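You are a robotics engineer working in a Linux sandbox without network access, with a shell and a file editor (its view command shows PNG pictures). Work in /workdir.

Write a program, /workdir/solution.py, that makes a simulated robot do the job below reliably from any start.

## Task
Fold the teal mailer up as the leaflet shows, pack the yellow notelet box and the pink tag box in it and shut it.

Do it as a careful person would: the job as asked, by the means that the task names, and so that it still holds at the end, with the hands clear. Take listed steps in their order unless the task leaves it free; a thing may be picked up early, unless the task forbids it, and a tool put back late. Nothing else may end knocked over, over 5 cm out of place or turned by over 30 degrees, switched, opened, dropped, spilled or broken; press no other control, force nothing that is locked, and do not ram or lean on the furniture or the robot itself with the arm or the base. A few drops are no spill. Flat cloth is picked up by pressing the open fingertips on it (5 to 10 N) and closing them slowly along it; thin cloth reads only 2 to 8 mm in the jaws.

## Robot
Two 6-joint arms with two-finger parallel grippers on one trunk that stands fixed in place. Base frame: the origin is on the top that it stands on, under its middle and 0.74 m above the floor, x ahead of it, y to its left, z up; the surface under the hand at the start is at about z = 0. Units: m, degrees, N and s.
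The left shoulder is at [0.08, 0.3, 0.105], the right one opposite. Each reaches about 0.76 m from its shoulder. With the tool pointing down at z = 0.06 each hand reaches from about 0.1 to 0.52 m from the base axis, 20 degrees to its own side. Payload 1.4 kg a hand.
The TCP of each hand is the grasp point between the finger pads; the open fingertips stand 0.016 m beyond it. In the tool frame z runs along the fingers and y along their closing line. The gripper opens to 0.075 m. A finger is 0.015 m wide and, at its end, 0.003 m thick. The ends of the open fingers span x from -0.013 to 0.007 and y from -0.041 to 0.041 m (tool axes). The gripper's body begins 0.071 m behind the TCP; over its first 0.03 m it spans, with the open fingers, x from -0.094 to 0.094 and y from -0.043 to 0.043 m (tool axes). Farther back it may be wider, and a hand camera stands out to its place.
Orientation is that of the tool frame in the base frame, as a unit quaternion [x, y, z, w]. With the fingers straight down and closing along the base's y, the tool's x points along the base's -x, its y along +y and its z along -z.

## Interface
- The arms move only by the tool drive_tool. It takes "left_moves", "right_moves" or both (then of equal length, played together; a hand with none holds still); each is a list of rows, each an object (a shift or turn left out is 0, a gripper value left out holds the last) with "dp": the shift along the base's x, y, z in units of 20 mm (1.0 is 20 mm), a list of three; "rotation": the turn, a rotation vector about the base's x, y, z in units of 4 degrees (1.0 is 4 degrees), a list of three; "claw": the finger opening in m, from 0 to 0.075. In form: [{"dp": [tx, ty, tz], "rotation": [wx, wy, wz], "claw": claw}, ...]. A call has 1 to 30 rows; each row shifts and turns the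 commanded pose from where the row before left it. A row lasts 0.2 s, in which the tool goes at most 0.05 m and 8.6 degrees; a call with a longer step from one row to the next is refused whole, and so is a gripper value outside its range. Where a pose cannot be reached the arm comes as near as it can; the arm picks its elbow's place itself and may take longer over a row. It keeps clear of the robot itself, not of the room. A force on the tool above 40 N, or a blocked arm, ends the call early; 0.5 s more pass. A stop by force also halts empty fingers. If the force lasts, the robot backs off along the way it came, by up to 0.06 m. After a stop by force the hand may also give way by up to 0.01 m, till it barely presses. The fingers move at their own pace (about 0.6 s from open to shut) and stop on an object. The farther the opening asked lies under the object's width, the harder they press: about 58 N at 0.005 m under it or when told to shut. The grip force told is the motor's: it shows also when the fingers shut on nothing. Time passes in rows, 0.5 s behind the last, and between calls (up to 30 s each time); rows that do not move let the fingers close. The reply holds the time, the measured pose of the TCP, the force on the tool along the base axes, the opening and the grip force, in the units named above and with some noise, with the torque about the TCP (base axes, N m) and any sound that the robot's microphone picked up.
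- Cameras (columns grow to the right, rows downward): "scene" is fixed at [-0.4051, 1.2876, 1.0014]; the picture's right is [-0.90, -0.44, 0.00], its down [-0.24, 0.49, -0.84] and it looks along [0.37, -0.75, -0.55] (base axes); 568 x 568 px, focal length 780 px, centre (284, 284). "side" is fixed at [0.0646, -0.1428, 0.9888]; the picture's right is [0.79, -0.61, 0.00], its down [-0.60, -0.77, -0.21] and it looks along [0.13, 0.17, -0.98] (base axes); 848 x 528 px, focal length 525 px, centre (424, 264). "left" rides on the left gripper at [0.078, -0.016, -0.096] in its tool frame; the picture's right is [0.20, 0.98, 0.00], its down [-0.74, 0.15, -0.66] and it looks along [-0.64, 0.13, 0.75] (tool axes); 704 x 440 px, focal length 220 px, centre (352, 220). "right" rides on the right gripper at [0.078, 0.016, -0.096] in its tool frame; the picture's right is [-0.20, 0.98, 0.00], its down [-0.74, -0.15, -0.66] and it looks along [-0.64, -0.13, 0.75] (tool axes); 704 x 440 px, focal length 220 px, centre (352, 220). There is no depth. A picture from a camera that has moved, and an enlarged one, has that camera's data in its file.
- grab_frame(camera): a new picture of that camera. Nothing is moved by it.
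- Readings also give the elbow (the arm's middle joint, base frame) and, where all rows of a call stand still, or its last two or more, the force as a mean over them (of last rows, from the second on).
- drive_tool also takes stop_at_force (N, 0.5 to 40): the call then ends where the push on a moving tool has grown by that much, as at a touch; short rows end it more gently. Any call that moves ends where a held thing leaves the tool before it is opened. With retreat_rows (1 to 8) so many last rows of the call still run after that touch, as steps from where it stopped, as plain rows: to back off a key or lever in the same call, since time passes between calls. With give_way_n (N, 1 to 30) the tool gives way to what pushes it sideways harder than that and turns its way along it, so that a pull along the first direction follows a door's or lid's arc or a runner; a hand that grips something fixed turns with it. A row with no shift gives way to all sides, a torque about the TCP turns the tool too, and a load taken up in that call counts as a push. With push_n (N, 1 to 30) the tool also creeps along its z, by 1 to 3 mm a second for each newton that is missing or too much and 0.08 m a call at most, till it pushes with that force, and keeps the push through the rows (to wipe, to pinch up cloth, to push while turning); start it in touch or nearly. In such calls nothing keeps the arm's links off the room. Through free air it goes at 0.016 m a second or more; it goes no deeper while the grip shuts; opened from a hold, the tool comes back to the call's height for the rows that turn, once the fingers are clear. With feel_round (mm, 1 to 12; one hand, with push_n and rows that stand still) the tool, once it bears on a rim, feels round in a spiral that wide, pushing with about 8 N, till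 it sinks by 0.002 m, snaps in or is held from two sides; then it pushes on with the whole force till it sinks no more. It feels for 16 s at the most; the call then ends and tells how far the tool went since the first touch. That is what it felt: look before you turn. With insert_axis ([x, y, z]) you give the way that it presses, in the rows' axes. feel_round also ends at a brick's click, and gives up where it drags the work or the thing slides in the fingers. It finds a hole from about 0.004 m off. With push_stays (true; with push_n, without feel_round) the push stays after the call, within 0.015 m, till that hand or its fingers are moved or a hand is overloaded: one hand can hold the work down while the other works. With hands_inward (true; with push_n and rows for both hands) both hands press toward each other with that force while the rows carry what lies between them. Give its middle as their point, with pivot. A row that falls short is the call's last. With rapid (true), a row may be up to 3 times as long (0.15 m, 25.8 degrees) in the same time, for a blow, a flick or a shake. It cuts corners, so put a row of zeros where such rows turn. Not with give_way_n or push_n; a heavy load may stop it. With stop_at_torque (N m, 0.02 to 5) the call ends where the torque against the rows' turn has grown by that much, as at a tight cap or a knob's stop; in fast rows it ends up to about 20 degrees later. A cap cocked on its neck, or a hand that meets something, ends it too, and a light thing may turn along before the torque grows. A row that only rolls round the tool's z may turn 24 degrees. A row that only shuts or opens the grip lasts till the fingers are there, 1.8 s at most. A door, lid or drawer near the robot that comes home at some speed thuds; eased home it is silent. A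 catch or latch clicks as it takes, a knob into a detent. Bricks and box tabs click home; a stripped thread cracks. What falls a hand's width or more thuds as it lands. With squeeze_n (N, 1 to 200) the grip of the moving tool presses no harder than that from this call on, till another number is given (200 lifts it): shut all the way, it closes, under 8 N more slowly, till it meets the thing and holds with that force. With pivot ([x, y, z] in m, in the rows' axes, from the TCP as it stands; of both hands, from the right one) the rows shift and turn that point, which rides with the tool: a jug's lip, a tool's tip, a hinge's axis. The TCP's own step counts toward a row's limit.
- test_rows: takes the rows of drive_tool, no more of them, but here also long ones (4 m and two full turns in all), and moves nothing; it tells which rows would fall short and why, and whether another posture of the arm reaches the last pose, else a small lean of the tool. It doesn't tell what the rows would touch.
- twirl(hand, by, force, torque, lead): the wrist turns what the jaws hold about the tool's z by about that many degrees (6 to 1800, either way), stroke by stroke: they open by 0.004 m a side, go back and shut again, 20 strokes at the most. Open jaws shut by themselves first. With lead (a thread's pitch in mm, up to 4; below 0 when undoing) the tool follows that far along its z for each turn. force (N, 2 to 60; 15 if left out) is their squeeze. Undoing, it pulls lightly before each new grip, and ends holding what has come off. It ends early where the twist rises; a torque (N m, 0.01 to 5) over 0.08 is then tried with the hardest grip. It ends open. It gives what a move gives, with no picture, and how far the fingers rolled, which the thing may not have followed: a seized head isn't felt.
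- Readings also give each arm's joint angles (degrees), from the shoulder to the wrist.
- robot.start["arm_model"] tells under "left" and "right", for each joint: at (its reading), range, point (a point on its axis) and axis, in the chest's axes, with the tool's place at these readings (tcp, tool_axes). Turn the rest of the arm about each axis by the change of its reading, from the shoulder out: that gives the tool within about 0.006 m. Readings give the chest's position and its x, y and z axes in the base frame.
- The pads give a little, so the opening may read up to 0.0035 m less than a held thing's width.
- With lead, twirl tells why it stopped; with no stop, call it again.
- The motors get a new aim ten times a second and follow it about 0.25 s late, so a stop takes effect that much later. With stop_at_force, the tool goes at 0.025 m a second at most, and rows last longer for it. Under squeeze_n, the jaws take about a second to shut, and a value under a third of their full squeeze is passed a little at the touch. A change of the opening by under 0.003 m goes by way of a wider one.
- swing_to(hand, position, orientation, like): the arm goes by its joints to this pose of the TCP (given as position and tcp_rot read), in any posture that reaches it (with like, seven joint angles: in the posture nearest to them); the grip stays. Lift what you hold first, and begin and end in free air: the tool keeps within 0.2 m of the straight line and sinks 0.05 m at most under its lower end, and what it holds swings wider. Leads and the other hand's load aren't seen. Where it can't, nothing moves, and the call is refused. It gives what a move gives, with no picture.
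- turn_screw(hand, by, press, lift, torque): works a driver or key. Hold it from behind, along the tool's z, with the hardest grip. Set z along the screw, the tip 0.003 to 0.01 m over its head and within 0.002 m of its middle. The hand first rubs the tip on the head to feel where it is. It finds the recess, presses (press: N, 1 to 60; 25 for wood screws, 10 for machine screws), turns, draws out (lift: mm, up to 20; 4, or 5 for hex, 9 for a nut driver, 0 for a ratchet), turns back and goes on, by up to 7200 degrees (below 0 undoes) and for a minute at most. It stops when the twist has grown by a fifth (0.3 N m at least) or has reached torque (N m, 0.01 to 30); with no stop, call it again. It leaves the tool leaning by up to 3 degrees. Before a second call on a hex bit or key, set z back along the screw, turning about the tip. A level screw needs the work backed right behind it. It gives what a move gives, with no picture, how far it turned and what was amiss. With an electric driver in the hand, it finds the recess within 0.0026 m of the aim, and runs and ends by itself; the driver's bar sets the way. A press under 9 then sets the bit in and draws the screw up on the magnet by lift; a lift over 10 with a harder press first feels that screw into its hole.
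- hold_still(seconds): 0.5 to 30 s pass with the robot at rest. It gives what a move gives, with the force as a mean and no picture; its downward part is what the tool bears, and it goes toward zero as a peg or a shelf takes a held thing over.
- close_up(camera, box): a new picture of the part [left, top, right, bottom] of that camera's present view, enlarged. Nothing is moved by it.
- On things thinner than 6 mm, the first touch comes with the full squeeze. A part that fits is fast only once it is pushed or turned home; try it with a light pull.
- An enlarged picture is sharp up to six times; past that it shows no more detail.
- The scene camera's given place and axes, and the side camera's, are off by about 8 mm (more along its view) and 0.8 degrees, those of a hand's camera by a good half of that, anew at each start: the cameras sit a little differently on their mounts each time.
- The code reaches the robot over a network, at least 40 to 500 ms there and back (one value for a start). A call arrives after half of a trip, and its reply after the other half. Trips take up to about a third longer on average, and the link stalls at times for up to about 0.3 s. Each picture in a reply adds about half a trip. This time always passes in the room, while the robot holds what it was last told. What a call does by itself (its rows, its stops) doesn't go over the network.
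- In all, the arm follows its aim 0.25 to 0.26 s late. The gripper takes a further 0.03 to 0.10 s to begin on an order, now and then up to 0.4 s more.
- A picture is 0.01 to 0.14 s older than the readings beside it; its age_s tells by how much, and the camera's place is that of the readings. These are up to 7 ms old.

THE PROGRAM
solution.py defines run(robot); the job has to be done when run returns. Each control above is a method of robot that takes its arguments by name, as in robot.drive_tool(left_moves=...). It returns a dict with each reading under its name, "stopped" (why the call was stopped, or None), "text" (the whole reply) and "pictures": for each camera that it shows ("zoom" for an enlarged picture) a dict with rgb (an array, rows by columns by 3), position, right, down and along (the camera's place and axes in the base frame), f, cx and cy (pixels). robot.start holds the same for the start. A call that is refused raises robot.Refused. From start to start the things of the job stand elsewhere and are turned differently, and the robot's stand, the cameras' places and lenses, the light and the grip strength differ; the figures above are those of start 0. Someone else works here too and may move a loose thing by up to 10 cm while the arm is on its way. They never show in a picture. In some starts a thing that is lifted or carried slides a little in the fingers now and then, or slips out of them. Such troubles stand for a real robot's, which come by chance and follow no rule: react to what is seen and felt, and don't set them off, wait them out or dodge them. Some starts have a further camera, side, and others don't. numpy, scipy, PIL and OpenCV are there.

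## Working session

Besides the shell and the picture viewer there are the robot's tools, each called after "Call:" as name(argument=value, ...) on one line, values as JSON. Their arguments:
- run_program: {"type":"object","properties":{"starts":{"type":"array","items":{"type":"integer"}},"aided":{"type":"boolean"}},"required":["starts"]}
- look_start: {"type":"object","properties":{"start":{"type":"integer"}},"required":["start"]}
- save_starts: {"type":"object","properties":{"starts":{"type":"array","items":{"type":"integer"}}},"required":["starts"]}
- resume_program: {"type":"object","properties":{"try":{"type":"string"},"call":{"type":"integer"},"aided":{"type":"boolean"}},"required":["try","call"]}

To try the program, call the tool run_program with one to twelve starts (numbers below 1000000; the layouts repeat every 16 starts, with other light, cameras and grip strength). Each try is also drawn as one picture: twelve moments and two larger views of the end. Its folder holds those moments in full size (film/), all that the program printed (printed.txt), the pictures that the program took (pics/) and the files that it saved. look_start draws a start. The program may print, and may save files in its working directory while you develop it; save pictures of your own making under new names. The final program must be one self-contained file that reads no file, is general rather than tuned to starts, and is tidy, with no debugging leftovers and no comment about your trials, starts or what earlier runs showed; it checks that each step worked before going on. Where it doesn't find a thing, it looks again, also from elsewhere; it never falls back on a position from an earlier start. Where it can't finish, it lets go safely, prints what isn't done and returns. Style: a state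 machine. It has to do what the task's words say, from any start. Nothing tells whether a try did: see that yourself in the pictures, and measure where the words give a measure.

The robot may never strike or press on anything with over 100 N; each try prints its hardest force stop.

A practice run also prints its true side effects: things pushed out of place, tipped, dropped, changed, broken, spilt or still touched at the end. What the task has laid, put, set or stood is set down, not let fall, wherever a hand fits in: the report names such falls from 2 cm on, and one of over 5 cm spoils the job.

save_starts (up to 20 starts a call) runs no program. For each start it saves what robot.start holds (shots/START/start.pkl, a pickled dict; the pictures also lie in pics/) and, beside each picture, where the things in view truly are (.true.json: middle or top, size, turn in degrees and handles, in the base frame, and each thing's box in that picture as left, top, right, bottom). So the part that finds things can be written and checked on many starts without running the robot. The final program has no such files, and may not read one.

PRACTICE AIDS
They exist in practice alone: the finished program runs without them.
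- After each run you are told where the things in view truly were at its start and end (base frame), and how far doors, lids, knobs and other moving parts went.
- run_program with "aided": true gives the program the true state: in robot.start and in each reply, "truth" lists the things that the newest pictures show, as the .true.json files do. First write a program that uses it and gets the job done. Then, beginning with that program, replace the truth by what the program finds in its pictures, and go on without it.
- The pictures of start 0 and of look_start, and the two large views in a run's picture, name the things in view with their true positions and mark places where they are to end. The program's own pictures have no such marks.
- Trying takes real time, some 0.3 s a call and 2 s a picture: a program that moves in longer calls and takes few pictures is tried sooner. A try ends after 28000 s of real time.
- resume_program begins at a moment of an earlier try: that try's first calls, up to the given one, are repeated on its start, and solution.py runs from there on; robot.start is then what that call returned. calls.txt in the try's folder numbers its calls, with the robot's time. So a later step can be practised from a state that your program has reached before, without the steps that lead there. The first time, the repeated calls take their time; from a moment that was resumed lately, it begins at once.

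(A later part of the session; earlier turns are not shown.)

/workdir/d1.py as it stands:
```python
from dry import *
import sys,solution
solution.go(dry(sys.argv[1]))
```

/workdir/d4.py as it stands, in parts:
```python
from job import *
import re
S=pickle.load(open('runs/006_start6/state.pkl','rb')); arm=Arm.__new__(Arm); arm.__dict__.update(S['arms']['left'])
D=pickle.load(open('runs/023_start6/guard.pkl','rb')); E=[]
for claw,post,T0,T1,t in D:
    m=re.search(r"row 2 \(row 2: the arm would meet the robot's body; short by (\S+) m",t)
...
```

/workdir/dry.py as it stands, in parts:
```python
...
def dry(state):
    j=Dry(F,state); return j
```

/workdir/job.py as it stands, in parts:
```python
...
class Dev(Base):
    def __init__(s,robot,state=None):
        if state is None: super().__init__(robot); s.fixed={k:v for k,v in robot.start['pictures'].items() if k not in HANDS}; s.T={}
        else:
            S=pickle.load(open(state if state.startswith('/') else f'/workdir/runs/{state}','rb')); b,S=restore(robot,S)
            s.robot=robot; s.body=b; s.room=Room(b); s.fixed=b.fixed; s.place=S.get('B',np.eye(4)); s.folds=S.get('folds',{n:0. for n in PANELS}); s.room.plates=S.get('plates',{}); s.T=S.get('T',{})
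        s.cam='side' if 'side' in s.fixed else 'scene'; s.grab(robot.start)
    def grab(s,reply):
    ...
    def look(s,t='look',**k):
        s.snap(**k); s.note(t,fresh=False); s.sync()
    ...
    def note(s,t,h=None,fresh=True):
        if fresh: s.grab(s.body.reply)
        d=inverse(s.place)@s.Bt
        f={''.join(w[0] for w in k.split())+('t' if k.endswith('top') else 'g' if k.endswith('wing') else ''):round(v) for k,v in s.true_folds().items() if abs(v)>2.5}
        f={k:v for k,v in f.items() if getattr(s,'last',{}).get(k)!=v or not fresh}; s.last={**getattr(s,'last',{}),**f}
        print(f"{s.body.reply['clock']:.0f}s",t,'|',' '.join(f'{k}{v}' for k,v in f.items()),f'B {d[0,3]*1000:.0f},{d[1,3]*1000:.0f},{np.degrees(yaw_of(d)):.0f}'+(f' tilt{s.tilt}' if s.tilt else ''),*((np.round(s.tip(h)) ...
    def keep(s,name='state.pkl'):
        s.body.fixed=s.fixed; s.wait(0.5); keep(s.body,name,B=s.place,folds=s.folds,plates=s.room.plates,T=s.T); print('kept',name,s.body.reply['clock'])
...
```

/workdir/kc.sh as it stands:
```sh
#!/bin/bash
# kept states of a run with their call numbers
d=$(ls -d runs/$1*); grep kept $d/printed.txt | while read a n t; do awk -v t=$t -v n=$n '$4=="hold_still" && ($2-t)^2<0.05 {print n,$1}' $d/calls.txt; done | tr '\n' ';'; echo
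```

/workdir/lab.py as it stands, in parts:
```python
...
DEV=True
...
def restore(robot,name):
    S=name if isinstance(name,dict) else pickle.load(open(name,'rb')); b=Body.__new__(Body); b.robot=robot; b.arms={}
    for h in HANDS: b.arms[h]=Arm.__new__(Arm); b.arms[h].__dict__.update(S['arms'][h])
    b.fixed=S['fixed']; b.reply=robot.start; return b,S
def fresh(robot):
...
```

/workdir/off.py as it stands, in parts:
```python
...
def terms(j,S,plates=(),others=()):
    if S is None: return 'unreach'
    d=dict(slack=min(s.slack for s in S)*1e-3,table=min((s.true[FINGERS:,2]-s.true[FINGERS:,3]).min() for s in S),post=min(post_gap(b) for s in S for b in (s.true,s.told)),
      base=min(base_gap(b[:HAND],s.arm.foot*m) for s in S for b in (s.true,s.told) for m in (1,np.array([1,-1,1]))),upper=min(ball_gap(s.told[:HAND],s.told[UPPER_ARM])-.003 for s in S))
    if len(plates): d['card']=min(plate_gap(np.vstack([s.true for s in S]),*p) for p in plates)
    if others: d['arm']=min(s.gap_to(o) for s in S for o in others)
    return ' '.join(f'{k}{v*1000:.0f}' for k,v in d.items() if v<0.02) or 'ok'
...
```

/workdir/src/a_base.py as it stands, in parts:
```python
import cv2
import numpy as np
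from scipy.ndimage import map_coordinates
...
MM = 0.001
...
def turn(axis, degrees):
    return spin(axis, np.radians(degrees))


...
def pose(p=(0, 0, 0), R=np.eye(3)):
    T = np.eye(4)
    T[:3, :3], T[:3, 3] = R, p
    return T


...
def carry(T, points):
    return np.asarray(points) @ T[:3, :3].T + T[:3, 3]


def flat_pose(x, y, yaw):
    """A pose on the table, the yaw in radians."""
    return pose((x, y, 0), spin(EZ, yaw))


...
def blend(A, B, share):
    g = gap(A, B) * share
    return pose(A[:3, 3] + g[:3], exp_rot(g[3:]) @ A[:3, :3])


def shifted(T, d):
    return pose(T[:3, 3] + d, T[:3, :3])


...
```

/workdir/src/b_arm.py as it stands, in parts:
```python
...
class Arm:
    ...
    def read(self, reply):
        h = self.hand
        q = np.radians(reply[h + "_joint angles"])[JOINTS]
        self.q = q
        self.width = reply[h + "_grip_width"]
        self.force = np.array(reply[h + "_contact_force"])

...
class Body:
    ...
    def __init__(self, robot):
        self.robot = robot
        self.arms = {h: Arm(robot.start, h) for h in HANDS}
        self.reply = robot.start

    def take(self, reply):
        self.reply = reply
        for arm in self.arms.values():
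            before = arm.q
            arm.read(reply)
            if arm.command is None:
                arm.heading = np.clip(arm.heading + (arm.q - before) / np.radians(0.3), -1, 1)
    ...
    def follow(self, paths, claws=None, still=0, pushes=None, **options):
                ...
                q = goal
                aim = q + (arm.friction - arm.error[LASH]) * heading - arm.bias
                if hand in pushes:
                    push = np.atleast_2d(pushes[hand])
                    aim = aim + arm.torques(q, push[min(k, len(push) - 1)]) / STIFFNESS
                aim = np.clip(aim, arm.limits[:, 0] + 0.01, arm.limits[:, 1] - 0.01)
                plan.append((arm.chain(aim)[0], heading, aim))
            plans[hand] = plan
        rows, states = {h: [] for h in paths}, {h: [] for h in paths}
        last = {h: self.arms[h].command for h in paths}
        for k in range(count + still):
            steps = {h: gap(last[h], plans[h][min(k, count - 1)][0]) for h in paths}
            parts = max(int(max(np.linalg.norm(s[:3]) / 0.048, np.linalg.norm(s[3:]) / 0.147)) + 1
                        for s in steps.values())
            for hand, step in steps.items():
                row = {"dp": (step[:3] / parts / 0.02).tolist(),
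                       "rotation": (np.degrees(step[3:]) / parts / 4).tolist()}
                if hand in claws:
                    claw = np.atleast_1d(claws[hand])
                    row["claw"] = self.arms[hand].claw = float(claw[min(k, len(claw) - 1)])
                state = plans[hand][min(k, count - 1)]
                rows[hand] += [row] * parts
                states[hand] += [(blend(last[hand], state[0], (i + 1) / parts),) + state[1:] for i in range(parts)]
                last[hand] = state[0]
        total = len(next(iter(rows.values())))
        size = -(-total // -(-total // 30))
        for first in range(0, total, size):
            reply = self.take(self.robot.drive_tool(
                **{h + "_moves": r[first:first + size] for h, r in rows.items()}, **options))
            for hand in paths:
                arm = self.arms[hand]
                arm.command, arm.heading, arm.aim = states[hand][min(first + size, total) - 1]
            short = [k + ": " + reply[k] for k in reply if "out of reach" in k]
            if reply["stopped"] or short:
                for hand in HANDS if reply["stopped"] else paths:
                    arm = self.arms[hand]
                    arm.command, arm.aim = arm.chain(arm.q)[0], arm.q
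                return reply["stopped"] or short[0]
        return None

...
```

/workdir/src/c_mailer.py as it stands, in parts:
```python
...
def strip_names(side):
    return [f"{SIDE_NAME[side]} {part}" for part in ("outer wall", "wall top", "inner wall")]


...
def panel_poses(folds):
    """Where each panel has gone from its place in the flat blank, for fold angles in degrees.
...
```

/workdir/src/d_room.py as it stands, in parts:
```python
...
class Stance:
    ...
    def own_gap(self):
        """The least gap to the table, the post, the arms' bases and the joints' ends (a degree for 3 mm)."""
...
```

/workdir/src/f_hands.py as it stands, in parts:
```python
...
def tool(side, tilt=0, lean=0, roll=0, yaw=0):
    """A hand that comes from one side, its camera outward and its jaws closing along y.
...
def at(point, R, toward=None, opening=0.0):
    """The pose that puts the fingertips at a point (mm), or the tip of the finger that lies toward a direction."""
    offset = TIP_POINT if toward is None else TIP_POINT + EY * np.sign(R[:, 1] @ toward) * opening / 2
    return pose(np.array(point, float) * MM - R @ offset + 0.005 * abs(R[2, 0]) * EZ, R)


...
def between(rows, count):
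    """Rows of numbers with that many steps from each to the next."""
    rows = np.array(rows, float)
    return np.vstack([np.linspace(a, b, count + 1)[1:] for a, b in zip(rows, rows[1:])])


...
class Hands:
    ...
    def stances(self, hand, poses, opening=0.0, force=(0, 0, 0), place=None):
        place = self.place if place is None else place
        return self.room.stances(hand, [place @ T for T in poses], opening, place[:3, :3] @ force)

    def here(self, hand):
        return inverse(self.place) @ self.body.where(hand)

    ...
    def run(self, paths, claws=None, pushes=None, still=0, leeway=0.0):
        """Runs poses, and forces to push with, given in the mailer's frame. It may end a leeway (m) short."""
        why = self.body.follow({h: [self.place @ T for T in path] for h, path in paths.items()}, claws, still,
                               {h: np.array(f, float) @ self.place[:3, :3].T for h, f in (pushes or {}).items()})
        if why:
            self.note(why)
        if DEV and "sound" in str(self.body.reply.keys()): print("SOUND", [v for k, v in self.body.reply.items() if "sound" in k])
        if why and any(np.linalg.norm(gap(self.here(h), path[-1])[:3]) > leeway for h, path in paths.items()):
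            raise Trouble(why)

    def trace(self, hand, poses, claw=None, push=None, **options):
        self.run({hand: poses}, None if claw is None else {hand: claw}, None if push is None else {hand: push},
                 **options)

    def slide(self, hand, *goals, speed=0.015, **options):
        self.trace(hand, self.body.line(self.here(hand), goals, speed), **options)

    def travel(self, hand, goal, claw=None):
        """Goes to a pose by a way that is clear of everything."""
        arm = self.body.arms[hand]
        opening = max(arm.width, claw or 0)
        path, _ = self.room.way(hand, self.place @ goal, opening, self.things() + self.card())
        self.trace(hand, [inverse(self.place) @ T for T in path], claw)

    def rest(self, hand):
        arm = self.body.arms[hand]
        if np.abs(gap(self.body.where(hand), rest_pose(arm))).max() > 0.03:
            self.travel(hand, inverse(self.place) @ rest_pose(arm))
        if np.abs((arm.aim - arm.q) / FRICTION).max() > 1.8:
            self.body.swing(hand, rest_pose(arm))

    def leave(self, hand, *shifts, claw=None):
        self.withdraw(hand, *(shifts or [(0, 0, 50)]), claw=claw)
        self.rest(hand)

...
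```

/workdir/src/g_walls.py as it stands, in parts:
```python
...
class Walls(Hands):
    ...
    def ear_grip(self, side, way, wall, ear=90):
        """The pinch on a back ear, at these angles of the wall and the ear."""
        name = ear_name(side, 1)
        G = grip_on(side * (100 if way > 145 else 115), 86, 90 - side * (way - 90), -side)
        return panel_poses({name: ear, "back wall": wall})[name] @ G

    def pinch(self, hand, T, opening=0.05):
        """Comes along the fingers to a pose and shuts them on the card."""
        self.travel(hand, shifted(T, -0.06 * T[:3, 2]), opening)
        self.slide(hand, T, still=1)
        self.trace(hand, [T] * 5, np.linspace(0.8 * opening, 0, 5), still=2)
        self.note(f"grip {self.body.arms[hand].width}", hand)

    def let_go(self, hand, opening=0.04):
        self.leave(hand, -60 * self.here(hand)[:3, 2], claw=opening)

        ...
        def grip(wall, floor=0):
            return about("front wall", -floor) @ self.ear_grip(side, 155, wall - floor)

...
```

View /workdir/v/a.png

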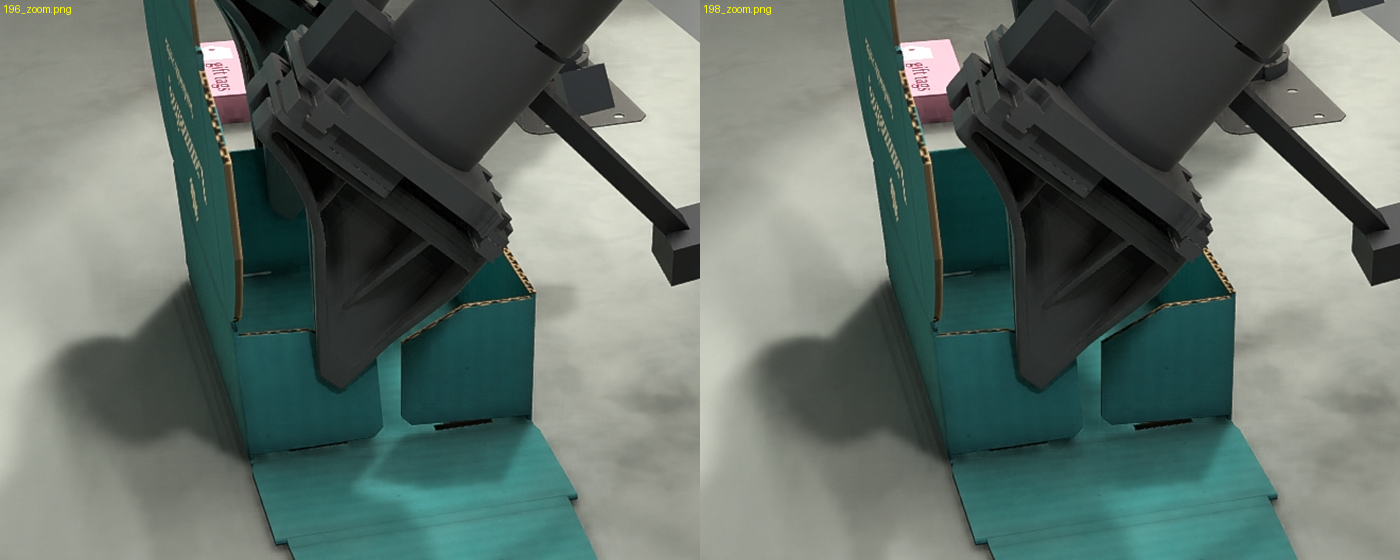

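```bash
cd /workdir && python3 - <<'E'
s=open('src/f_hands.py').read()
s=s.replace('''        if DEV and "sound" in str(self.body.reply.keys()): print("SOUND", [v for k, v in self.body.reply.items() if "sound" in k])
''','')
open('src/f_hands.py','w').write(s)
s=open('job.py').read()
s=s.replace("s.cam='side' if","""take=s.body.take
        def spy(r):
            odd={k:v for k,v in r.items() if not k.startswith(('left','right','chest')) and k not in ('clock','text','stopped','pictures','truth')}
            if odd: print('   ',f"{r['clock']:.0f}s",odd)
            elif 'click' in r['text'] or 'thud' in r['text']: print('   ',[l for l in r['text'].split('\\n') if 'click' in l or 'thud' in l])
            return take(r)
        s.body.take=spy
        s.cam='side' if""")
open('job.py','w').write(s)
E
cat > solution.py <<'E'
import sys; sys.path.insert(0,'/workdir')
from job import *
def go(j):
  j.look(); h='right'
  for z in (30,18,10):
    T=at((84,3,z),tool(1,0,38,90))
    j.slide(h,shifted(T,0.03*EZ),T,claw=0.034,still=1); j.note('at',h)
    j.trace(h,[T]*5,np.linspace(0.03,0,5),still=4,leeway=.1); j.note(f'shut {j.body.arms[h].width}',h)
    j.trace(h,[T]*4,0.034,leeway=.1); j.note('open',h)
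  j.leave(h,(0,-30,45)); j.let_go('left',0.03); j.look('end',half=.09); j.keep('s7.pkl')
def run(robot): go(Dev(robot,'050_start6/s6.pkl'))
E
python3 d1.py 050_start6/s6.pkl
```

```text
(no output)
```

Call:
resume_program(try="050_start6", call=157, aided=true)

```text
start 6: the program ran to its end; ended at 447 s after 18 calls; force stops 0; side effects: none; picture: runs/051_start6/film.png
truly, at the start (base frame, m): teal mailer middle [0.148, 0.029, 0.002], turned -102.0 degrees; yellow notelet box middle [0.258, 0.342, 0.009], turned -118.0 degrees; teal mailer inside top [0.152, 0.028, 0.003], turned -102.0 degrees; pink tag box middle [0.237, -0.314, 0.009], turned 84.0 degrees; teal mailer left lid wing middle [0.335, 0.09, 0.002], turned to 0.0 degrees (shut 90.0, open 0.0); teal mailer right lid wing middle [0.295, -0.102, 0.002], turned to 0.0 degrees (shut 90.0, open 0.0); teal mailer left back ear middle [0.253, 0.119, 0.002], turned to 0.0 degrees (shut 90.0, open 0.0); teal mailer left inner wall middle [0.185, 0.206, 0.002], turned to 0.0 degrees (shut 90.0, open 0.0); teal mailer left wall top middle [0.179, 0.175, 0.002], turned to 0.0 degrees (shut 90.0, open 0.0); teal mailer left outer wall middle [0.172, 0.144, 0.002], turned to -0.0 degrees (shut 90.0, open 0.0); teal mailer tuck flap middle [0.393, -0.022, 0.002], turned to -0.0 degrees (shut 90.0, open 0.0); teal mailer right back ear middle [0.208, -0.096, 0.002], turned to 0.0 degrees (shut 90.0, open 0.0); mailer leaflet middle [0.556, 0.011, 0.133], turned -80.0 degrees; teal mailer lid middle [0.314, -0.006, 0.002], turned to -0.0 degrees (shut 90.0, open 0.0); teal mailer right inner wall middle [0.111, -0.149, 0.002], turned to 0.0 degrees (shut 90.0, open 0.0); teal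 mailer back wall middle [0.232, 0.011, 0.002], turned to -0.0 degrees (shut 90.0, open 0.0)
truly, at the end (base frame, m): teal mailer middle [0.285, -0.042, 0.002], turned -68.0 degrees; yellow notelet box middle [0.258, 0.342, 0.009], turned -118.0 degrees; teal mailer inside top [0.289, -0.04, 0.003], turned -68.0 degrees; pink tag box middle [0.237, -0.314, 0.009], turned 84.0 degrees; teal mailer right wall top middle [0.317, -0.12, 0.06], turned to 81.2 degrees (shut 90.0, open 0.0); teal mailer right front ear middle [0.285, -0.134, 0.032], turned to 89.5 degrees (shut 90.0, open 0.0); teal mailer right outer wall middle [0.319, -0.124, 0.031], turned to 89.5 degrees (shut 90.0, open 0.0); teal mailer left lid wing middle [0.313, 0.076, 0.115], turned to -0.8 degrees (shut 90.0, open 0.0); teal mailer right lid wing middle [0.388, -0.106, 0.115], turned to -1.0 degrees (shut 90.0, open 0.0); teal mailer right inner wall middle [0.316, -0.117, 0.032], turned to 98.1 degrees (shut 90.0, open 0.0); teal mailer left inner wall middle [0.216, 0.126, 0.002], turned to 0.0 degrees (shut 90.0, open 0.0); teal mailer right back ear middle [0.35, -0.107, 0.032], turned to 89.5 degrees (shut 90.0, open 0.0); teal mailer left wall top middle [0.228, 0.097, 0.002], turned to 0.0 degrees (shut 90.0, open 0.0); teal mailer front wall middle [0.23, -0.064, 0.03], turned to 83.3 degrees (shut 90.0, open 0.0); teal mailer left back ear middle [0.284, 0.055, 0.032], turned to 78.3 degrees (shut 90.0, open 0.0); teal mailer left outer wall middle [0.24, 0.067, 0.002], turned to 0.5 degrees (shut 90.0, open 0.0)
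truly, parts that move: teal mailer left lid wing turns from 90 (shut) to 0 (open) degrees: 0 at the start, -0.8 to 0.1 on the way, -0.8 at the end; teal mailer right lid wing turns from 90 (shut) to 0 (open) degrees: 0 at the start, -1.4 to 0 on the way, -1 at the end; teal mailer left back ear turns from 90 (shut) to 0 (open) degrees: 0 at the start, 0 to 90.6 on the way, 78.3 at the end; teal mailer left inner wall turns from 90 (shut) to 0 (open) degrees: 0 at the start, 0 to 0 on the way, 0 at the end; teal mailer left wall top turns from 90 (shut) to 0 (open) degrees: 0 at the start, 0 to 0 on the way, 0 at the end; teal mailer left outer wall turns from 90 (shut) to 0 (open) degrees: -0 at the start, -0 to 9.8 on the way, 0.5 at the end; teal mailer tuck flap turns from 90 (shut) to 0 (open) degrees: -0 at the start, -0 to -0 on the way, -0 at the end; teal mailer right back ear turns from 90 (shut) to 0 (open) degrees: 0 at the start, 0 to 96.4 on the way, 89.5 at the end
415s look | lbe84 rbe90 riw99 lfe94 rwtt80 row90 bw87 rfe90 B 3,2,1
    417s {'heard': 'click, click'}
417s at | riw98 rwtt81 fw88 B 0,0,-0 [ 94 -12  16] [ 0 -1  2]
420s shut 0.0085 | riw99 B 2,2,1 tilt1 [ 88 -10  18] [ 0 -1  1]
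422s open | riw98 B 2,2,1 tilt1 [90 -9 18] [-1  1  0]
423s at | lbe83 riw97 rwtt82 fw87 B 2,2,1 [97 -8  6] [1 0 2]
426s shut 0.0086 | riw99 lfe93 B 4,3,2 tilt1 [90 -5  8] [ 2 -1  2]
428s open | lbe82 riw98 B 4,3,2 tilt1 [91 -5  8] [-2 -1  1]
430s at | fw85 B 4,3,2 [99 -7  5] [ 2 -3 12]
433s shut 0.0088 | riw99 B 4,4,3 [90 -4  5] [3 0 5]
434s open | riw98 B 4,4,3 [98 -4  5] [ 0 -2  5]
446s end | lbe78 rbe90 riw98 rwtt81 row90 fw83 rfe90 B 37,37,25
kept s7.pkl 447.0
```

```bash
cd /workdir
cat > src/h_sides.py <<'E'


# ---------------------------------------------------------------- side walls

def rocked(side, angle):
    """The motion that lifts this side of the mailer about the other side's lower edge."""
    pivot = -side * SIDE_FOLD * MM * EX
    R = turn(EY, -side * angle)
    return pose(pivot - R @ pivot, R)


def wall_grip(side, inward=0.0):
    """The jaws astride a side wall, low down."""
    return at((side * (85 - inward), 0, 10), tool(side, 0, 38, 90))


class Sides(Walls):
    """Rolls the side strips over the ears."""

    def hold_back_wall(self, side):
        """By its ear on this side, stands the back wall up and bears on the floor. Returns the grip."""
        hand, wall = HAND_AT[side], self.folds["back wall"]
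        self.pinch(hand, self.ear_grip(side, 135, wall))
        angles = np.r_[np.arange(wall, 86, 3), 86, 86, 86]
        grips = [self.ear_grip(side, 135, a, np.interp(a, (wall, 86), (90, 84))) for a in angles]
        self.trace(hand, grips, push=np.outer(np.interp(angles, (wall, 86), (3, 6)), -EZ))
        self.folds["back wall"] = 88
        return grips[-1]

    def free_back_wall(self, side):
        """Turns the held ear well in, where the side wall can rise past it, and lets it go."""
        hand = HAND_AT[side]
        self.trace(hand, [self.ear_grip(side, 135, 87, ear) for ear in (88, 92, 96, 100, 100, 100)])
        self.note("ear in", hand)
        self.let_go(hand, 0.02)

    def roll_path(self, side, count=4):
        """Poses, openings and forces with which one finger rolls the strip over and the other comes to back it."""
        outer, top, inner = strip_names(side)
        poses, claws, forces = [], [], []
        # the angles of the outer wall, its top and the inner wall, the way out along it, tilt, opening and force
        for angle, rim, liner, reach, tilt, claw, force in between(
                [(5, 0, 0, 195, 42, 0, 0), (18, 3, 3, 195, 42, 0, 1), (40, 7, 6, 190, 38, 0, 1), (65, 7, 6, 186, 28, 10, 1),
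                 (88, 10, 8, 182, 28, 45, 2), (92, 30, 10, 180, 28, 55, 3), (92, 75, 10, 184, 28, 62, 2),
                 (92, 95, 20, 189, 24, 58, 3), (92, 95, 40, 194, 14, 48, 2), (91, 93, 56, 205, 3, 39, 1)], count):
            T = panel_poses({outer: angle, top: rim, inner: liner})[inner]
            point = carry(T, np.array([side * reach, 0, 0]) * MM) / MM
            lean = np.interp(angle, (15, 65), (5, 38))
            poses.append(at(point, tool(side, tilt, lean, 90), -side * EX, claw * MM))
            claws.append(claw * MM)
            forces.append(force * T[:3, 2])
        return poses, claws, forces

    def roll_strip(self, side, grip):
        """The other hand rocks the mailer by its grip, so that a finger gets under the strip."""
        hand, holder = HAND_AT[side], HAND_AT[-side]
        poses, claws, forces = self.roll_path(side)
        under = tool(side, 42, 5, 90)
        self.travel(hand, at((side * 228, 0, 14), under), 0.0)
        self.trace(holder, [rocked(side, a) @ grip for a in (2, 4, 6, 8, 10, 10)], push=-2 * EZ)
        self.note("rocked", holder)
        self.slide(hand, at((side * 195, 0, 10), under), speed=0.01)
        self.trace(holder, [rocked(side, a) @ grip for a in (8, 6, 4, 2, 0, 0)], push=np.outer((2, 3, 4, 5, 7, 7), -EZ))
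        self.note("under", hand)
        for a, b in ((0, 20), (20, 28), (28, 36)):
            self.trace(hand, poses[a:b], claws[a:b], forces[a:b], leeway=0.1)
            self.note(f"roll {b} w{self.body.arms[hand].width * 1000:.0f}", hand)
        openings = np.array([36, 34, 28, 22, 16, 10, 4, 0])
        self.trace(hand, [wall_grip(side, max(0, w - 10) / 2) for w in openings], openings * MM, still=3, leeway=0.1)
        self.note(f"shut {self.body.arms[hand].width}", hand)
        self.folds.update(zip(strip_names(side), (90, 81, 98)))

    def leave_wall(self, side):
        self.leave(HAND_AT[side], (0, -15, 35), (0, -15, 40), claw=0.03)
E
cat > solution.py <<'E'
import sys; sys.path.insert(0,'/workdir')
from job import *
def go(j):
  j.look()
  G=j.hold_back_wall(-1); j.look('held'); j.roll_strip(1,G); j.look('one',half=.12)
  j.free_back_wall(-1); j.look('free',half=.12)
  j.roll_strip(-1,wall_grip(1)); j.look('two',half=.12)
  j.leave_wall(-1); j.leave_wall(1); j.look('end',half=.14); j.keep('s7.pkl')
def run(robot): go(Dev(robot,'050_start6/s4.pkl'))
E
python3 d1.py 050_start6/s4.pkl; ./kc.sh 050
```

```text
   travel/roll_strip/go right 8 upper=5@7
   roll_strip/go right 4 upper=7@0
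   free_back_wall/go left 6 arm=-15@3
   withdraw/leave/let_go left 8 arm=-15@2
   roll_strip/go left 8 arm=-4@7
   roll_strip/go left 8 arm=-19@0
   withdraw/leave/leave_wall left 10 arm=-6@1
s4.pkl 133;s6.pkl 157;
```

```bash
cd /workdir && cat > d2.py <<'E'
from dry import *
j=dry('050_start6/s4.pkl')
def S(h,T,w=0.008): return j.stances(h,[T],w)[0]
def pair(a,b):
    out=[]
    for k in ('true','told'):
        A,B=getattr(a,k),getattr(b,k); d=np.linalg.norm(A[:,None,:3]-B[None,:,:3],axis=2)-A[:,None,3]-B[None,:,3]; i,l=np.unravel_index(d.argmin(),d.shape); out.append((round(d.min()*1000),int(i),int(l)))
    return out
print(FINGERS,HAND,len(S('left',wall_grip(-1)).true))
for lh,vh in ((38,0),(50,20),(58,25),(20,-20),(10,-30)):
  for lw,vw in ((38,0),(28,-12),(50,15)):
    R=S('right',at((85,vh,10),tool(1,0,lh,90))); L=S('left',at((-85,vw,10),tool(-1,0,lw,90)))
    print(lh,lw,pair(R,L),round(R.own_gap()*1000),round(L.own_gap()*1000))
R=S('right',wall_grip(1))
for way in (120,135,150):
  print(way,[pair(R,S('left',j.ear_grip(-1,way,87,e)))[1][0] for e in (78,84,90,95,100)])
E
python3 d2.py
```

```text
20 37 54
38 38 [(-4, 53, 51), (-4, 53, 51)] 26 27
38 28 [(4, 53, 51), (8, 53, 51)] 26 48
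38 50 [(-1, 53, 51), (-7, 53, 51)] 26 -1
50 38 [(5, 53, 51), (7, 53, 51)] -1 27
50 28 [(18, 53, 51), (24, 53, 51)] -1 48
50 50 [(-3, 53, 51), (-6, 53, 51)] -1 -1
58 38 [(19, 53, 51), (24, 53, 51)] -20 27
58 28 [(36, 53, 52), (42, 53, 52)] -20 48
58 50 [(4, 53, 51), (5, 53, 51)] -20 -1
20 38 [(14, 53, 51), (4, 53, 51)] 50 27
20 28 [(4, 53, 51), (-2, 53, 51)] 50 48
20 50 [(30, 53, 51), (19, 53, 51)] 50 -1
10 38 [(32, 50, 51), (25, 53, 51)] 55 27
10 28 [(22, 53, 51), (12, 53, 51)] 55 48
10 50 [(46, 50, 51), (39, 52, 51)] 55 -1
120 [68, 59, 51, 45, 40]
135 [46, 29, 13, 2, -8]
150 [44, 23, 0, -19, -36]
```

```bash
cd /workdir && python3 - <<'E'
s=open('src/h_sides.py').read()
a=s.index("    def free_back_wall"); b=s.index("    def roll_path")
s=s[:a]+s[b:]
s=s.replace("(90, 84))","(90, 88))")
s=s.replace("def roll_strip(self, side, grip):","def roll_strip(self, side, grip, last=False):")
s=s.replace('''        for a, b in ((0, 20), (20, 28), (28, 36)):
''','''        for a, b in ((0, 20), (20, 28), (28, 36)):
            if a == 28 and last:
                self.leave_wall(-side)
''')
s=s.replace("self.leave(HAND_AT[side], (0, -15, 35), (0, -15, 40), claw=0.03)","self.leave(HAND_AT[side], (0, -15, 35), (0, -15, 40), claw=0.034)")
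open('src/h_sides.py','w').write(s)
E
cat > solution.py <<'E'
import sys; sys.path.insert(0,'/workdir')
from job import *
def go(j):
  j.look()
  G=j.hold_back_wall(-1); j.look('held'); j.roll_strip(1,G); j.look('one',half=.12)
  j.let_go('left',0.02); j.look('free',half=.12)
  j.roll_strip(-1,j.here('right'),True); j.look('two',half=.12)
  j.leave_wall(-1); j.look('end',half=.14); j.keep('s7.pkl')
def run(robot): go(Dev(robot,'050_start6/s4.pkl'))
E
python3 d1.py 050_start6/s4.pkl
```

```text
   travel/roll_strip/go right 8 upper=5@7
   roll_strip/go right 4 upper=7@0
   roll_strip/go right 8 arm=2@0
```

Call:
resume_program(try="050_start6", call=133, aided=true)

```text
start 6: the program ran to its end; ended at 440 s after 35 calls; force stops 0; side effects: none; picture: runs/052_start6/film.png
truly, at the start (base frame, m): teal mailer middle [0.148, 0.029, 0.002], turned -102.0 degrees; yellow notelet box middle [0.258, 0.342, 0.009], turned -118.0 degrees; teal mailer inside top [0.152, 0.028, 0.003], turned -102.0 degrees; pink tag box middle [0.237, -0.314, 0.009], turned 84.0 degrees; teal mailer left lid wing middle [0.335, 0.09, 0.002], turned to 0.0 degrees (shut 90.0, open 0.0); teal mailer right lid wing middle [0.295, -0.102, 0.002], turned to 0.0 degrees (shut 90.0, open 0.0); teal mailer left back ear middle [0.253, 0.119, 0.002], turned to 0.0 degrees (shut 90.0, open 0.0); teal mailer left inner wall middle [0.185, 0.206, 0.002], turned to 0.0 degrees (shut 90.0, open 0.0); teal mailer left wall top middle [0.179, 0.175, 0.002], turned to 0.0 degrees (shut 90.0, open 0.0); teal mailer left outer wall middle [0.172, 0.144, 0.002], turned to -0.0 degrees (shut 90.0, open 0.0); teal mailer tuck flap middle [0.393, -0.022, 0.002], turned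 to -0.0 degrees (shut 90.0, open 0.0); teal mailer right back ear middle [0.208, -0.096, 0.002], turned to 0.0 degrees (shut 90.0, open 0.0); mailer leaflet middle [0.556, 0.011, 0.133], turned -80.0 degrees; teal mailer lid middle [0.314, -0.006, 0.002], turned to -0.0 degrees (shut 90.0, open 0.0); teal mailer right inner wall middle [0.111, -0.149, 0.002], turned to 0.0 degrees (shut 90.0, open 0.0); teal mailer back wall middle [0.232, 0.011, 0.002], turned to -0.0 degrees (shut 90.0, open 0.0)
truly, at the end (base frame, m): teal mailer middle [0.246, -0.053, 0.002], turned -79.0 degrees; yellow notelet box middle [0.258, 0.342, 0.009], turned -118.0 degrees; teal mailer inside top [0.25, -0.052, 0.003], turned -79.0 degrees; pink tag box middle [0.237, -0.314, 0.009], turned 84.0 degrees; teal mailer right wall top middle [0.27, -0.175, 0.05], turned to 57.3 degrees (shut 90.0, open 0.0); teal mailer right inner wall middle [0.266, -0.152, 0.07], turned to 34.0 degrees (shut 90.0, open 0.0); teal mailer right outer wall middle [0.267, -0.158, 0.024], turned to 50.4 degrees (shut 90.0, open 0.0); teal mailer right front ear middle [0.231, -0.143, 0.03], turned to 89.4 degrees (shut 90.0, open 0.0); teal mailer right back ear middle [0.323, -0.126, 0.038], turned to 87.5 degrees (shut 90.0, open 0.0); teal mailer right lid wing middle [0.405, -0.122, 0.076], turned to -1.3 degrees (shut 90.0, open 0.0); teal mailer left inner wall middle [0.211, 0.125, 0.002], turned to 0.6 degrees (shut 90.0, open 0.0); teal mailer left lid wing middle [0.367, 0.071, 0.076], turned to 0.1 degrees (shut 90.0, open 0.0); teal mailer left wall top middle [0.217, 0.094, 0.002], turned to -0.7 degrees (shut 90.0, open 0.0); teal mailer front wall middle [0.19, -0.064, 0.03], turned to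 87.8 degrees (shut 90.0, open 0.0); teal mailer left back ear middle [0.289, 0.047, 0.038], turned to 78.3 degrees (shut 90.0, open 0.0); teal mailer left outer wall middle [0.224, 0.062, 0.002], turned to 0.1 degrees (shut 90.0, open 0.0)
truly, parts that move: teal mailer left lid wing turns from 90 (shut) to 0 (open) degrees: 0 at the start, 0 to 0.1 on the way, 0.1 at the end; teal mailer right lid wing turns from 90 (shut) to 0 (open) degrees: 0 at the start, -1.4 to 0 on the way, -1.3 at the end; teal mailer left back ear turns from 90 (shut) to 0 (open) degrees: 0 at the start, 0 to 96.1 on the way, 78.3 at the end; teal mailer left inner wall turns from 90 (shut) to 0 (open) degrees: 0 at the start, 0 to 5.6 on the way, 0.6 at the end; teal mailer left wall top turns from 90 (shut) to 0 (open) degrees: 0 at the start, -0.7 to 6.3 on the way, -0.7 at the end; teal mailer left outer wall turns from 90 (shut) to 0 (open) degrees: -0 at the start, -0 to 9.5 on the way, 0.1 at the end; teal mailer tuck flap turns from 90 (shut) to 0 (open) degrees: -0 at the start, -0 to -0 on the way, -0 at the end; teal mailer right back ear turns from 90 (shut) to 0 (open) degrees: 0 at the start, 0 to 96.4 on the way, 87.5 at the end
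368s look | lbe91 rbe96 lfe94 rfe92 B 0,0,0
376s grip 0.0019 | lbe90 bw40 fw88 B 3,0,0 [-88  59  45] [ 0 -3  0]
381s held | lbe87 rbe96 lfe94 bw86 fw88 rfe92 B 4,1,1 tilt1
385s rocked | low10 bw87 B 0,6,1 tilt9 [-95  31  31] [ 1 -1  4]
388s under | lbe89 riw6 rwtt7 row10 B 2,7,1 [194   1   7] [ 2  2 -1]
393s roll 20 w55 | lbe96 riw13 rwtt30 row91 rfe93 B -6,-3,-6 [87  5 74] [2 0 3]
395s roll 28 w63 | riw26 rwtt94 row90 rfe92 B -7,-3,-6 [73  6 33] [1 0 5]
398s roll 36 w39 | lbe95 rbe90 riw49 rwtt98 row89 rfe90 B -6,-2,-6 [69  2 19] [1 0 1]
399s right hand out of reach, approached as far as the arm can: row 1 (row 1: the arm would meet the other arm; short by 0.011 m and 2.0 degrees) | riw51 B -6,-2,-6
399s shut 0.0362 |  B -6,-2,-6 [69  1 18] [-1  0  0]
399s one | lbe95 rbe90 riw51 lfe94 rwtt98 row89 bw87 fw88 rfe90 B -6,-2,-6
    402s {'the left forearm leant on something, up to 16 N': '', 'stops so far': 1, 'stopped in row 8 (right hand)': 'the arm was blocked (hand on something outside); the commanded pose is now the measured one'}
402s stopped in row 8 (right hand): the arm was blocked (hand on something outside); the commanded pose is now the measured one | rbe89 riw52 bw86 rfe89 B 8,-2,-0
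    404s {'stops so far': 1}
    405s {'stops so far': 1}
405s free | lbe95 rbe90 riw56 lfe94 rwtt98 row89 bw86 fw88 rfe89 B 6,-4,0
    408s {'stops so far': 1}
    410s {'stops so far': 1}
410s rocked | rbe89 riw53 rwtt96 bw85 B 8,-4,2 [81 10 16] [-1  1  2]
    411s {'stops so far': 1}
    413s {'stops so far': 1}
413s under | riw59 B 15,-8,2 [-194   -1   10] [-1  1  0]
    418s {'stops so far': 1}
418s roll 20 w55 | lfe93 rwtt95 B 15,-9,2 [-89   2  68] [-2  0  1]
    420s {'stops so far': 1}
420s roll 28 w58 | lbe94 lfe84 fw89 B 16,-9,2 [-90  -2  16] [-1  1  1]
    423s {'stops so far': 1}
    426s {'stops so far': 1}
    426s {'stops so far': 1}
    429s {'stops so far': 1}
429s roll 36 w39 | lbe78 riw34 lfe80 rwtt57 bw41 fw88 B 49,8,16 [-80  -3   9] [-1  0  0]
    433s {'stops so far': 1}
433s shut 0.0001 | lfe82 row50 B 49,8,15 [-86   1   7] [2 0 0]
433s two | lbe78 riw34 lfe82 rwtt57 row50 bw41 fw88 B 49,8,15
    436s {'stops so far': 1}
    438s {'stops so far': 1}
438s end | lbe78 rbe88 riw34 rwtt57 row50 fw88 rfe89 B 0,0,-0
    440s {'stops so far': 1}
kept s7.pkl 439.6
```

```bash
cd /workdir && python3 - <<'E'
s=open('job.py').read()
s=s.replace("'pictures','truth')}","'pictures','truth','stops so far')}")
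open('job.py','w').write(s)
s=open('src/b_arm.py').read()
s=s.replace('''                states[hand] += [(blend(last[hand], state[0], (i + 1) / parts),) + state[1:] for i in range(parts)]
                last[hand] = state[0]
''','''                states[hand] += [(blend(last[hand], state[0], (i + 1) / parts),) + state[1:] for i in range(parts)]
                last[hand] = state[0]
            origins += [k] * parts
''')
s=s.replace("rows, states = {h: [] for h in paths}, {h: [] for h in paths}","rows, states, origins = {h: [] for h in paths}, {h: [] for h in paths}, []")
s=s.replace('''                return reply["stopped"] or short[0]
''','''                why = reply["stopped"] or short[0]
                row = re.search(r"row (\\d+)", why)
                self.progress = origins[min(first + int(row[1]) - 1 if row else first, total - 1)]
                return why
''')
s=s.replace('''        self.reply = robot.start

    def take(self, reply):
        self.reply = reply
''','''        self.reply = robot.start
        self.progress = 0                    # the pose at which the last path ended early
        self.clicks = 0

    def take(self, reply):
        self.reply = reply
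        self.clicks += str(reply.get("heard", "")).count("click")
''')
open('src/b_arm.py','w').write(s)
s=open('src/a_base.py').read()
s=s.replace("import cv2\n","import re\n\nimport cv2\n",1)
open('src/a_base.py','w').write(s)
s=open('lab.py').read()
s=s.replace("b.fixed=S['fixed'];","b.fixed=S['fixed']; b.clicks=0;")
open('lab.py','w').write(s)
s=open('src/f_hands.py').read()
s=s.replace('''    def slide(self, hand,''','''    def squeeze(self, hand, poses, claws, forces=None, still=0):
        """Traces poses while the jaws close on card that gives way, which the robot may take for a loss."""
        forces = np.zeros((len(poses), 3)) if forces is None else forces
        first = 0
        for _ in range(4):
            try:
                return self.trace(hand, poses[first:], claws[first:], forces[first:], still=still)
            except Trouble as trouble:
                if "left the tool" not in str(trouble):
                    raise
                first = min(first + self.body.progress, len(poses) - 1)

    def slide(self, hand,''')
open('src/f_hands.py','w').write(s)
s=open('src/h_sides.py').read()
s=s.replace("def roll_strip(self, side, grip, last=False):","def roll_strip(self, side, grip, release):")
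a=s.index("        for a, b in ((0, 20)"); b=s.index("        self.folds.update(zip(strip_names")
s=s[:a]+'''        self.trace(hand, poses[:28], claws[:28], forces[:28])
        self.note("curled", hand)
        release()
        self.note("released", hand)
        openings = np.array([36, 34, 28, 22, 16, 10, 4, 0])
        self.squeeze(hand, poses[28:] + [wall_grip(side, max(0, w - 10) / 2) for w in openings],
                     np.r_[claws[28:], openings * MM], np.r_[forces[28:], np.zeros((len(openings), 3))], still=3)
        self.note(f"shut {self.body.arms[hand].width}", hand)
'''+s[b:]
s=s.replace("(92, 75, 10, 184, 28, 62, 2)","(92, 75, 10, 184, 28, 58, 2)").replace("(90, 88))","(90, 87))")
open('src/h_sides.py','w').write(s)
E
cat > solution.py <<'E'
import sys; sys.path.insert(0,'/workdir')
from job import *
def go(j):
  j.look()
  G=j.hold_back_wall(-1); j.look('held'); j.roll_strip(1,G,lambda:j.let_go('left',0.02)); j.look('one',half=.12)
  j.roll_strip(-1,j.here('right'),lambda:j.leave_wall(1)); j.look('two',half=.12)
  j.leave_wall(-1); j.look('end',half=.14); j.keep('s7.pkl')
def run(robot): go(Dev(robot,'050_start6/s4.pkl'))
E
python3 d1.py 050_start6/s4.pkl
```

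```text
   travel/roll_strip/go right 8 upper=5@7
   roll_strip/go right 4 upper=7@0
```

Call:
resume_program(try="050_start6", call=133, aided=true)

```text
start 6: the program crashed; ended at 408 s after 17 calls; force stops 0; side effects: order box right side is still touched; order box right inner is still touched; picture: runs/053_start6/film.png
truly, at the start (base frame, m): teal mailer middle [0.148, 0.029, 0.002], turned -102.0 degrees; yellow notelet box middle [0.258, 0.342, 0.009], turned -118.0 degrees; teal mailer inside top [0.152, 0.028, 0.003], turned -102.0 degrees; pink tag box middle [0.237, -0.314, 0.009], turned 84.0 degrees; teal mailer left lid wing middle [0.335, 0.09, 0.002], turned to 0.0 degrees (shut 90.0, open 0.0); teal mailer right lid wing middle [0.295, -0.102, 0.002], turned to 0.0 degrees (shut 90.0, open 0.0); teal mailer left back ear middle [0.253, 0.119, 0.002], turned to 0.0 degrees (shut 90.0, open 0.0); teal mailer left inner wall middle [0.185, 0.206, 0.002], turned to 0.0 degrees (shut 90.0, open 0.0); teal mailer left wall top middle [0.179, 0.175, 0.002], turned to 0.0 degrees (shut 90.0, open 0.0); teal mailer left outer wall middle [0.172, 0.144, 0.002], turned to -0.0 degrees (shut 90.0, open 0.0); teal mailer tuck flap middle [0.393, -0.022, 0.002], turned to -0.0 degrees (shut 90.0, open 0.0); teal mailer right back ear middle [0.208, -0.096, 0.002], turned to 0.0 degrees (shut 90.0, open 0.0); mailer leaflet middle [0.556, 0.011, 0.133], turned -80.0 degrees; teal mailer lid middle [0.314, -0.006, 0.002], turned to -0.0 degrees (shut 90.0, open 0.0); teal mailer right inner wall middle [0.111, -0.149, 0.002], turned to 0.0 degrees (shut 90.0, open 0.0); teal mailer back wall middle [0.232, 0.011, 0.002],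 turned to -0.0 degrees (shut 90.0, open 0.0)
truly, at the end (base frame, m): teal mailer middle [0.24, 0.006, 0.004], turned -88.0 degrees; yellow notelet box middle [0.258, 0.342, 0.009], turned -118.0 degrees; teal mailer inside top [0.244, 0.006, 0.006], turned -88.0 degrees; pink tag box middle [0.237, -0.314, 0.009], turned 84.0 degrees; teal mailer right outer wall middle [0.243, -0.083, 0.031], turned to 89.9 degrees (shut 90.0, open 0.0); teal mailer right inner wall middle [0.243, -0.077, 0.033], turned to 108.8 degrees (shut 90.0, open 0.0); teal mailer right wall top middle [0.243, -0.081, 0.061], turned to 71.3 degrees (shut 90.0, open 0.0); teal mailer right back ear middle [0.279, -0.078, 0.032], turned to 89.5 degrees (shut 90.0, open 0.0); teal mailer right front ear middle [0.211, -0.081, 0.03], turned to 89.5 degrees (shut 90.0, open 0.0); teal mailer left inner wall middle [0.232, 0.187, 0.01], turned to -0.0 degrees (shut 90.0, open 0.0); teal mailer left wall top middle [0.234, 0.156, 0.009], turned to -0.0 degrees (shut 90.0, open 0.0); teal mailer back wall middle [0.3, 0.008, 0.033], turned to 82.6 degrees (shut 90.0, open 0.0); teal mailer front wall middle [0.183, 0.003, 0.033], turned to 88.3 degrees (shut 90.0, open 0.0); teal mailer right lid wing middle [0.316, -0.093, 0.114], turned to -1.3 degrees (shut 90.0, open 0.0); teal mailer left outer wall middle [0.235, 0.123, 0.008], turned to 0.4 degrees (shut 90.0, open 0.0); teal mailer lid middle [0.311, 0.006, 0.116], turned to -0.3 degrees (shut 90.0, open 0.0)
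truly, parts that move: teal mailer left lid wing turns from 90 (shut) to 0 (open) degrees: 0 at the start, 0 to 0.1 on the way, 0.1 at the end; teal mailer right lid wing turns from 90 (shut) to 0 (open) degrees: 0 at the start, -1.3 to 0 on the way, -1.3 at the end; teal mailer left back ear turns from 90 (shut) to 0 (open) degrees: 0 at the start, 0 to 94.5 on the way, 94.5 at the end; teal mailer left inner wall turns from 90 (shut) to 0 (open) degrees: 0 at the start, 0 to 0 on the way, -0 at the end; teal mailer left wall top turns from 90 (shut) to 0 (open) degrees: 0 at the start, 0 to 0 on the way, -0 at the end; teal mailer left outer wall turns from 90 (shut) to 0 (open) degrees: -0 at the start, -0 to 9.5 on the way, 0.4 at the end; teal mailer tuck flap turns from 90 (shut) to 0 (open) degrees: -0 at the start, -0 to -0 on the way, -0 at the end; teal mailer right back ear turns from 90 (shut) to 0 (open) degrees: 0 at the start, 0 to 96.4 on the way, 89.5 at the end
368s look | lbe91 rbe96 lfe94 rfe92 B 0,0,0
376s grip 0.0019 | lbe90 bw40 fw88 B 2,-1,0 [-87  59  46] [ 0 -3  0]
381s held | lbe86 rbe96 lfe94 bw86 fw88 rfe92 B 3,1,1
385s rocked | low10 bw87 B 1,8,1 tilt9 [-95  31  32] [ 1 -1  4]
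389s under | lbe88 riw6 rwtt7 row10 B 2,8,1 [194   0   8] [ 3  2 -1]
395s curled | lbe94 rbe93 riw28 rwtt98 row90 rfe93 B -5,-1,-6 [75  5 30] [ 0 -1  5]
400s released | rbe92 riw30 bw86 rfe92 B -5,-1,-6 [76  5 30] [-1  1  4]
405s shut 0.0085 | rbe90 riw109 lfe93 rwtt71 bw82 rfe90 B -9,-8,1 tilt2 [76  5 16] [-3  0  2]
405s one | lbe94 rbe90 riw109 lfe93 rwtt71 row90 bw82 fw88 rfe90 B -9,-8,1 tilt2
408s left hand out of reach, approached as far as the arm can: row 8 (row 8: the arm would meet the robot's body; short by 0.008 m and 3.0 degrees) |  B 0,0,0 tilt2
Traceback (most recent call last):
  File "solution.py", line 8, in run
    def run(robot): go(Dev(robot,'050_start6/s4.pkl'))
                    ~~^^^^^^^^^^^^^^^^^^^^^^^^^^^^^^^^
  File "solution.py", line 6, in go
    j.roll_strip(-1,j.here('right'),lambda:j.leave_wall(1)); j.look('two',half=.12)
    ~~~~~~~~~~~~^^^^^^^^^^^^^^^^^^^^^^^^^^^^^^^^^^^^^^^^^^^
  File "/workdir/src/h_sides.py", line 52, in roll_strip
    self.travel(hand, at((side * 228, 0, 14), under), 0.0)
    ~~~~~~~~~~~^^^^^^^^^^^^^^^^^^^^^^^^^^^^^^^^^^^^^^^^^^^
  File "/workdir/src/f_hands.py", line 111, in travel
    self.trace(hand, [inverse(self.place) @ T for T in path], claw)
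    ~~~~~~~~~~^^^^^^^^^^^^^^^^^^^^^^^^^^^^^^^^^^^^^^^^^^^^^^^^^^^^^
  File "/workdir/src/f_hands.py", line 88, in trace
    self.run({hand: poses}, None if claw is None else {hand: claw}, None if push is None else {hand: push},
    ~~~~~~~~^^^^^^^^^^^^^^^^^^^^^^^^^^^^^^^^^^^^^^^^^^^^^^^^^^^^^^^^^^^^^^^^^^^^^^^^^^^^^^^^^^^^^^^^^^^^^^^
  File "/workdir/src/f_hands.py", line 85, in run
    raise Trouble(why)
lab.Trouble: left hand out of reach, approached as far as the arm can: row 8 (row 8: the arm would meet the robot's body; short by 0.008 m and 3.0 degrees)
```

```bash
cd /workdir && cat > d2.py <<'E'
from dry import *
j=dry('050_start6/s4.pkl')
for x in (0.24,0.255,0.27):
  P=flat_pose(x,0,-np.pi/2)
  for tilt,lean in ((42,5),(42,-8),(42,-20),(36,-8)):
    print(x,tilt,lean,[terms(j,j.stances(h,[at((s*228,0,14),tool(s,tilt,lean,90)),at((s*195,0,10),tool(s,tilt,lean,90))],0,place=P)) for s,h in ((1,'right'),(-1,'left'))])
E
python3 d2.py
```

```text
0.24 42 5 ['upper-1', 'upper6']
0.24 42 -8 ['upper19', 'ok']
0.24 42 -20 ['table19', 'table19']
0.24 36 -8 ['ok', 'ok']
0.255 42 5 ['upper13', 'ok']
0.255 42 -8 ['ok', 'ok']
0.255 42 -20 ['table19', 'table19']
0.255 36 -8 ['ok', 'ok']
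0.27 42 5 ['ok', 'ok']
0.27 42 -8 ['ok', 'ok']
0.27 42 -20 ['table19', 'slack20 table19']
0.27 36 -8 ['ok', 'ok']
```

```bash
cd /workdir && python3 - <<'E'
s=open('src/h_sides.py').read()
s=s.replace("np.interp(angle, (15, 65), (5, 38))","np.interp(angle, (15, 70), (-8, 38))").replace("tool(side, 42, 5, 90)","tool(side, 42, -8, 90)")
s=s.replace('''        self.note(f"shut {self.body.arms[hand].width}", hand)
''','''        self.note(f"shut {self.body.arms[hand].width}", hand)
        for opening in (0.014, 0.014, 0.02, 0.014):
            if self.body.clicks > clicks:
                break
            self.squeeze(hand, [wall_grip(side)] * 6, [opening] * 3 + [0.008, 0.004, 0], still=2)
            self.note(f"again {self.body.arms[hand].width}", hand)
''')
s=s.replace("        under = tool(","        clicks = self.body.clicks\n        under = tool(")
open('src/h_sides.py','w').write(s)
E
python3 d1.py 050_start6/s4.pkl
```

```text
(no output)
```

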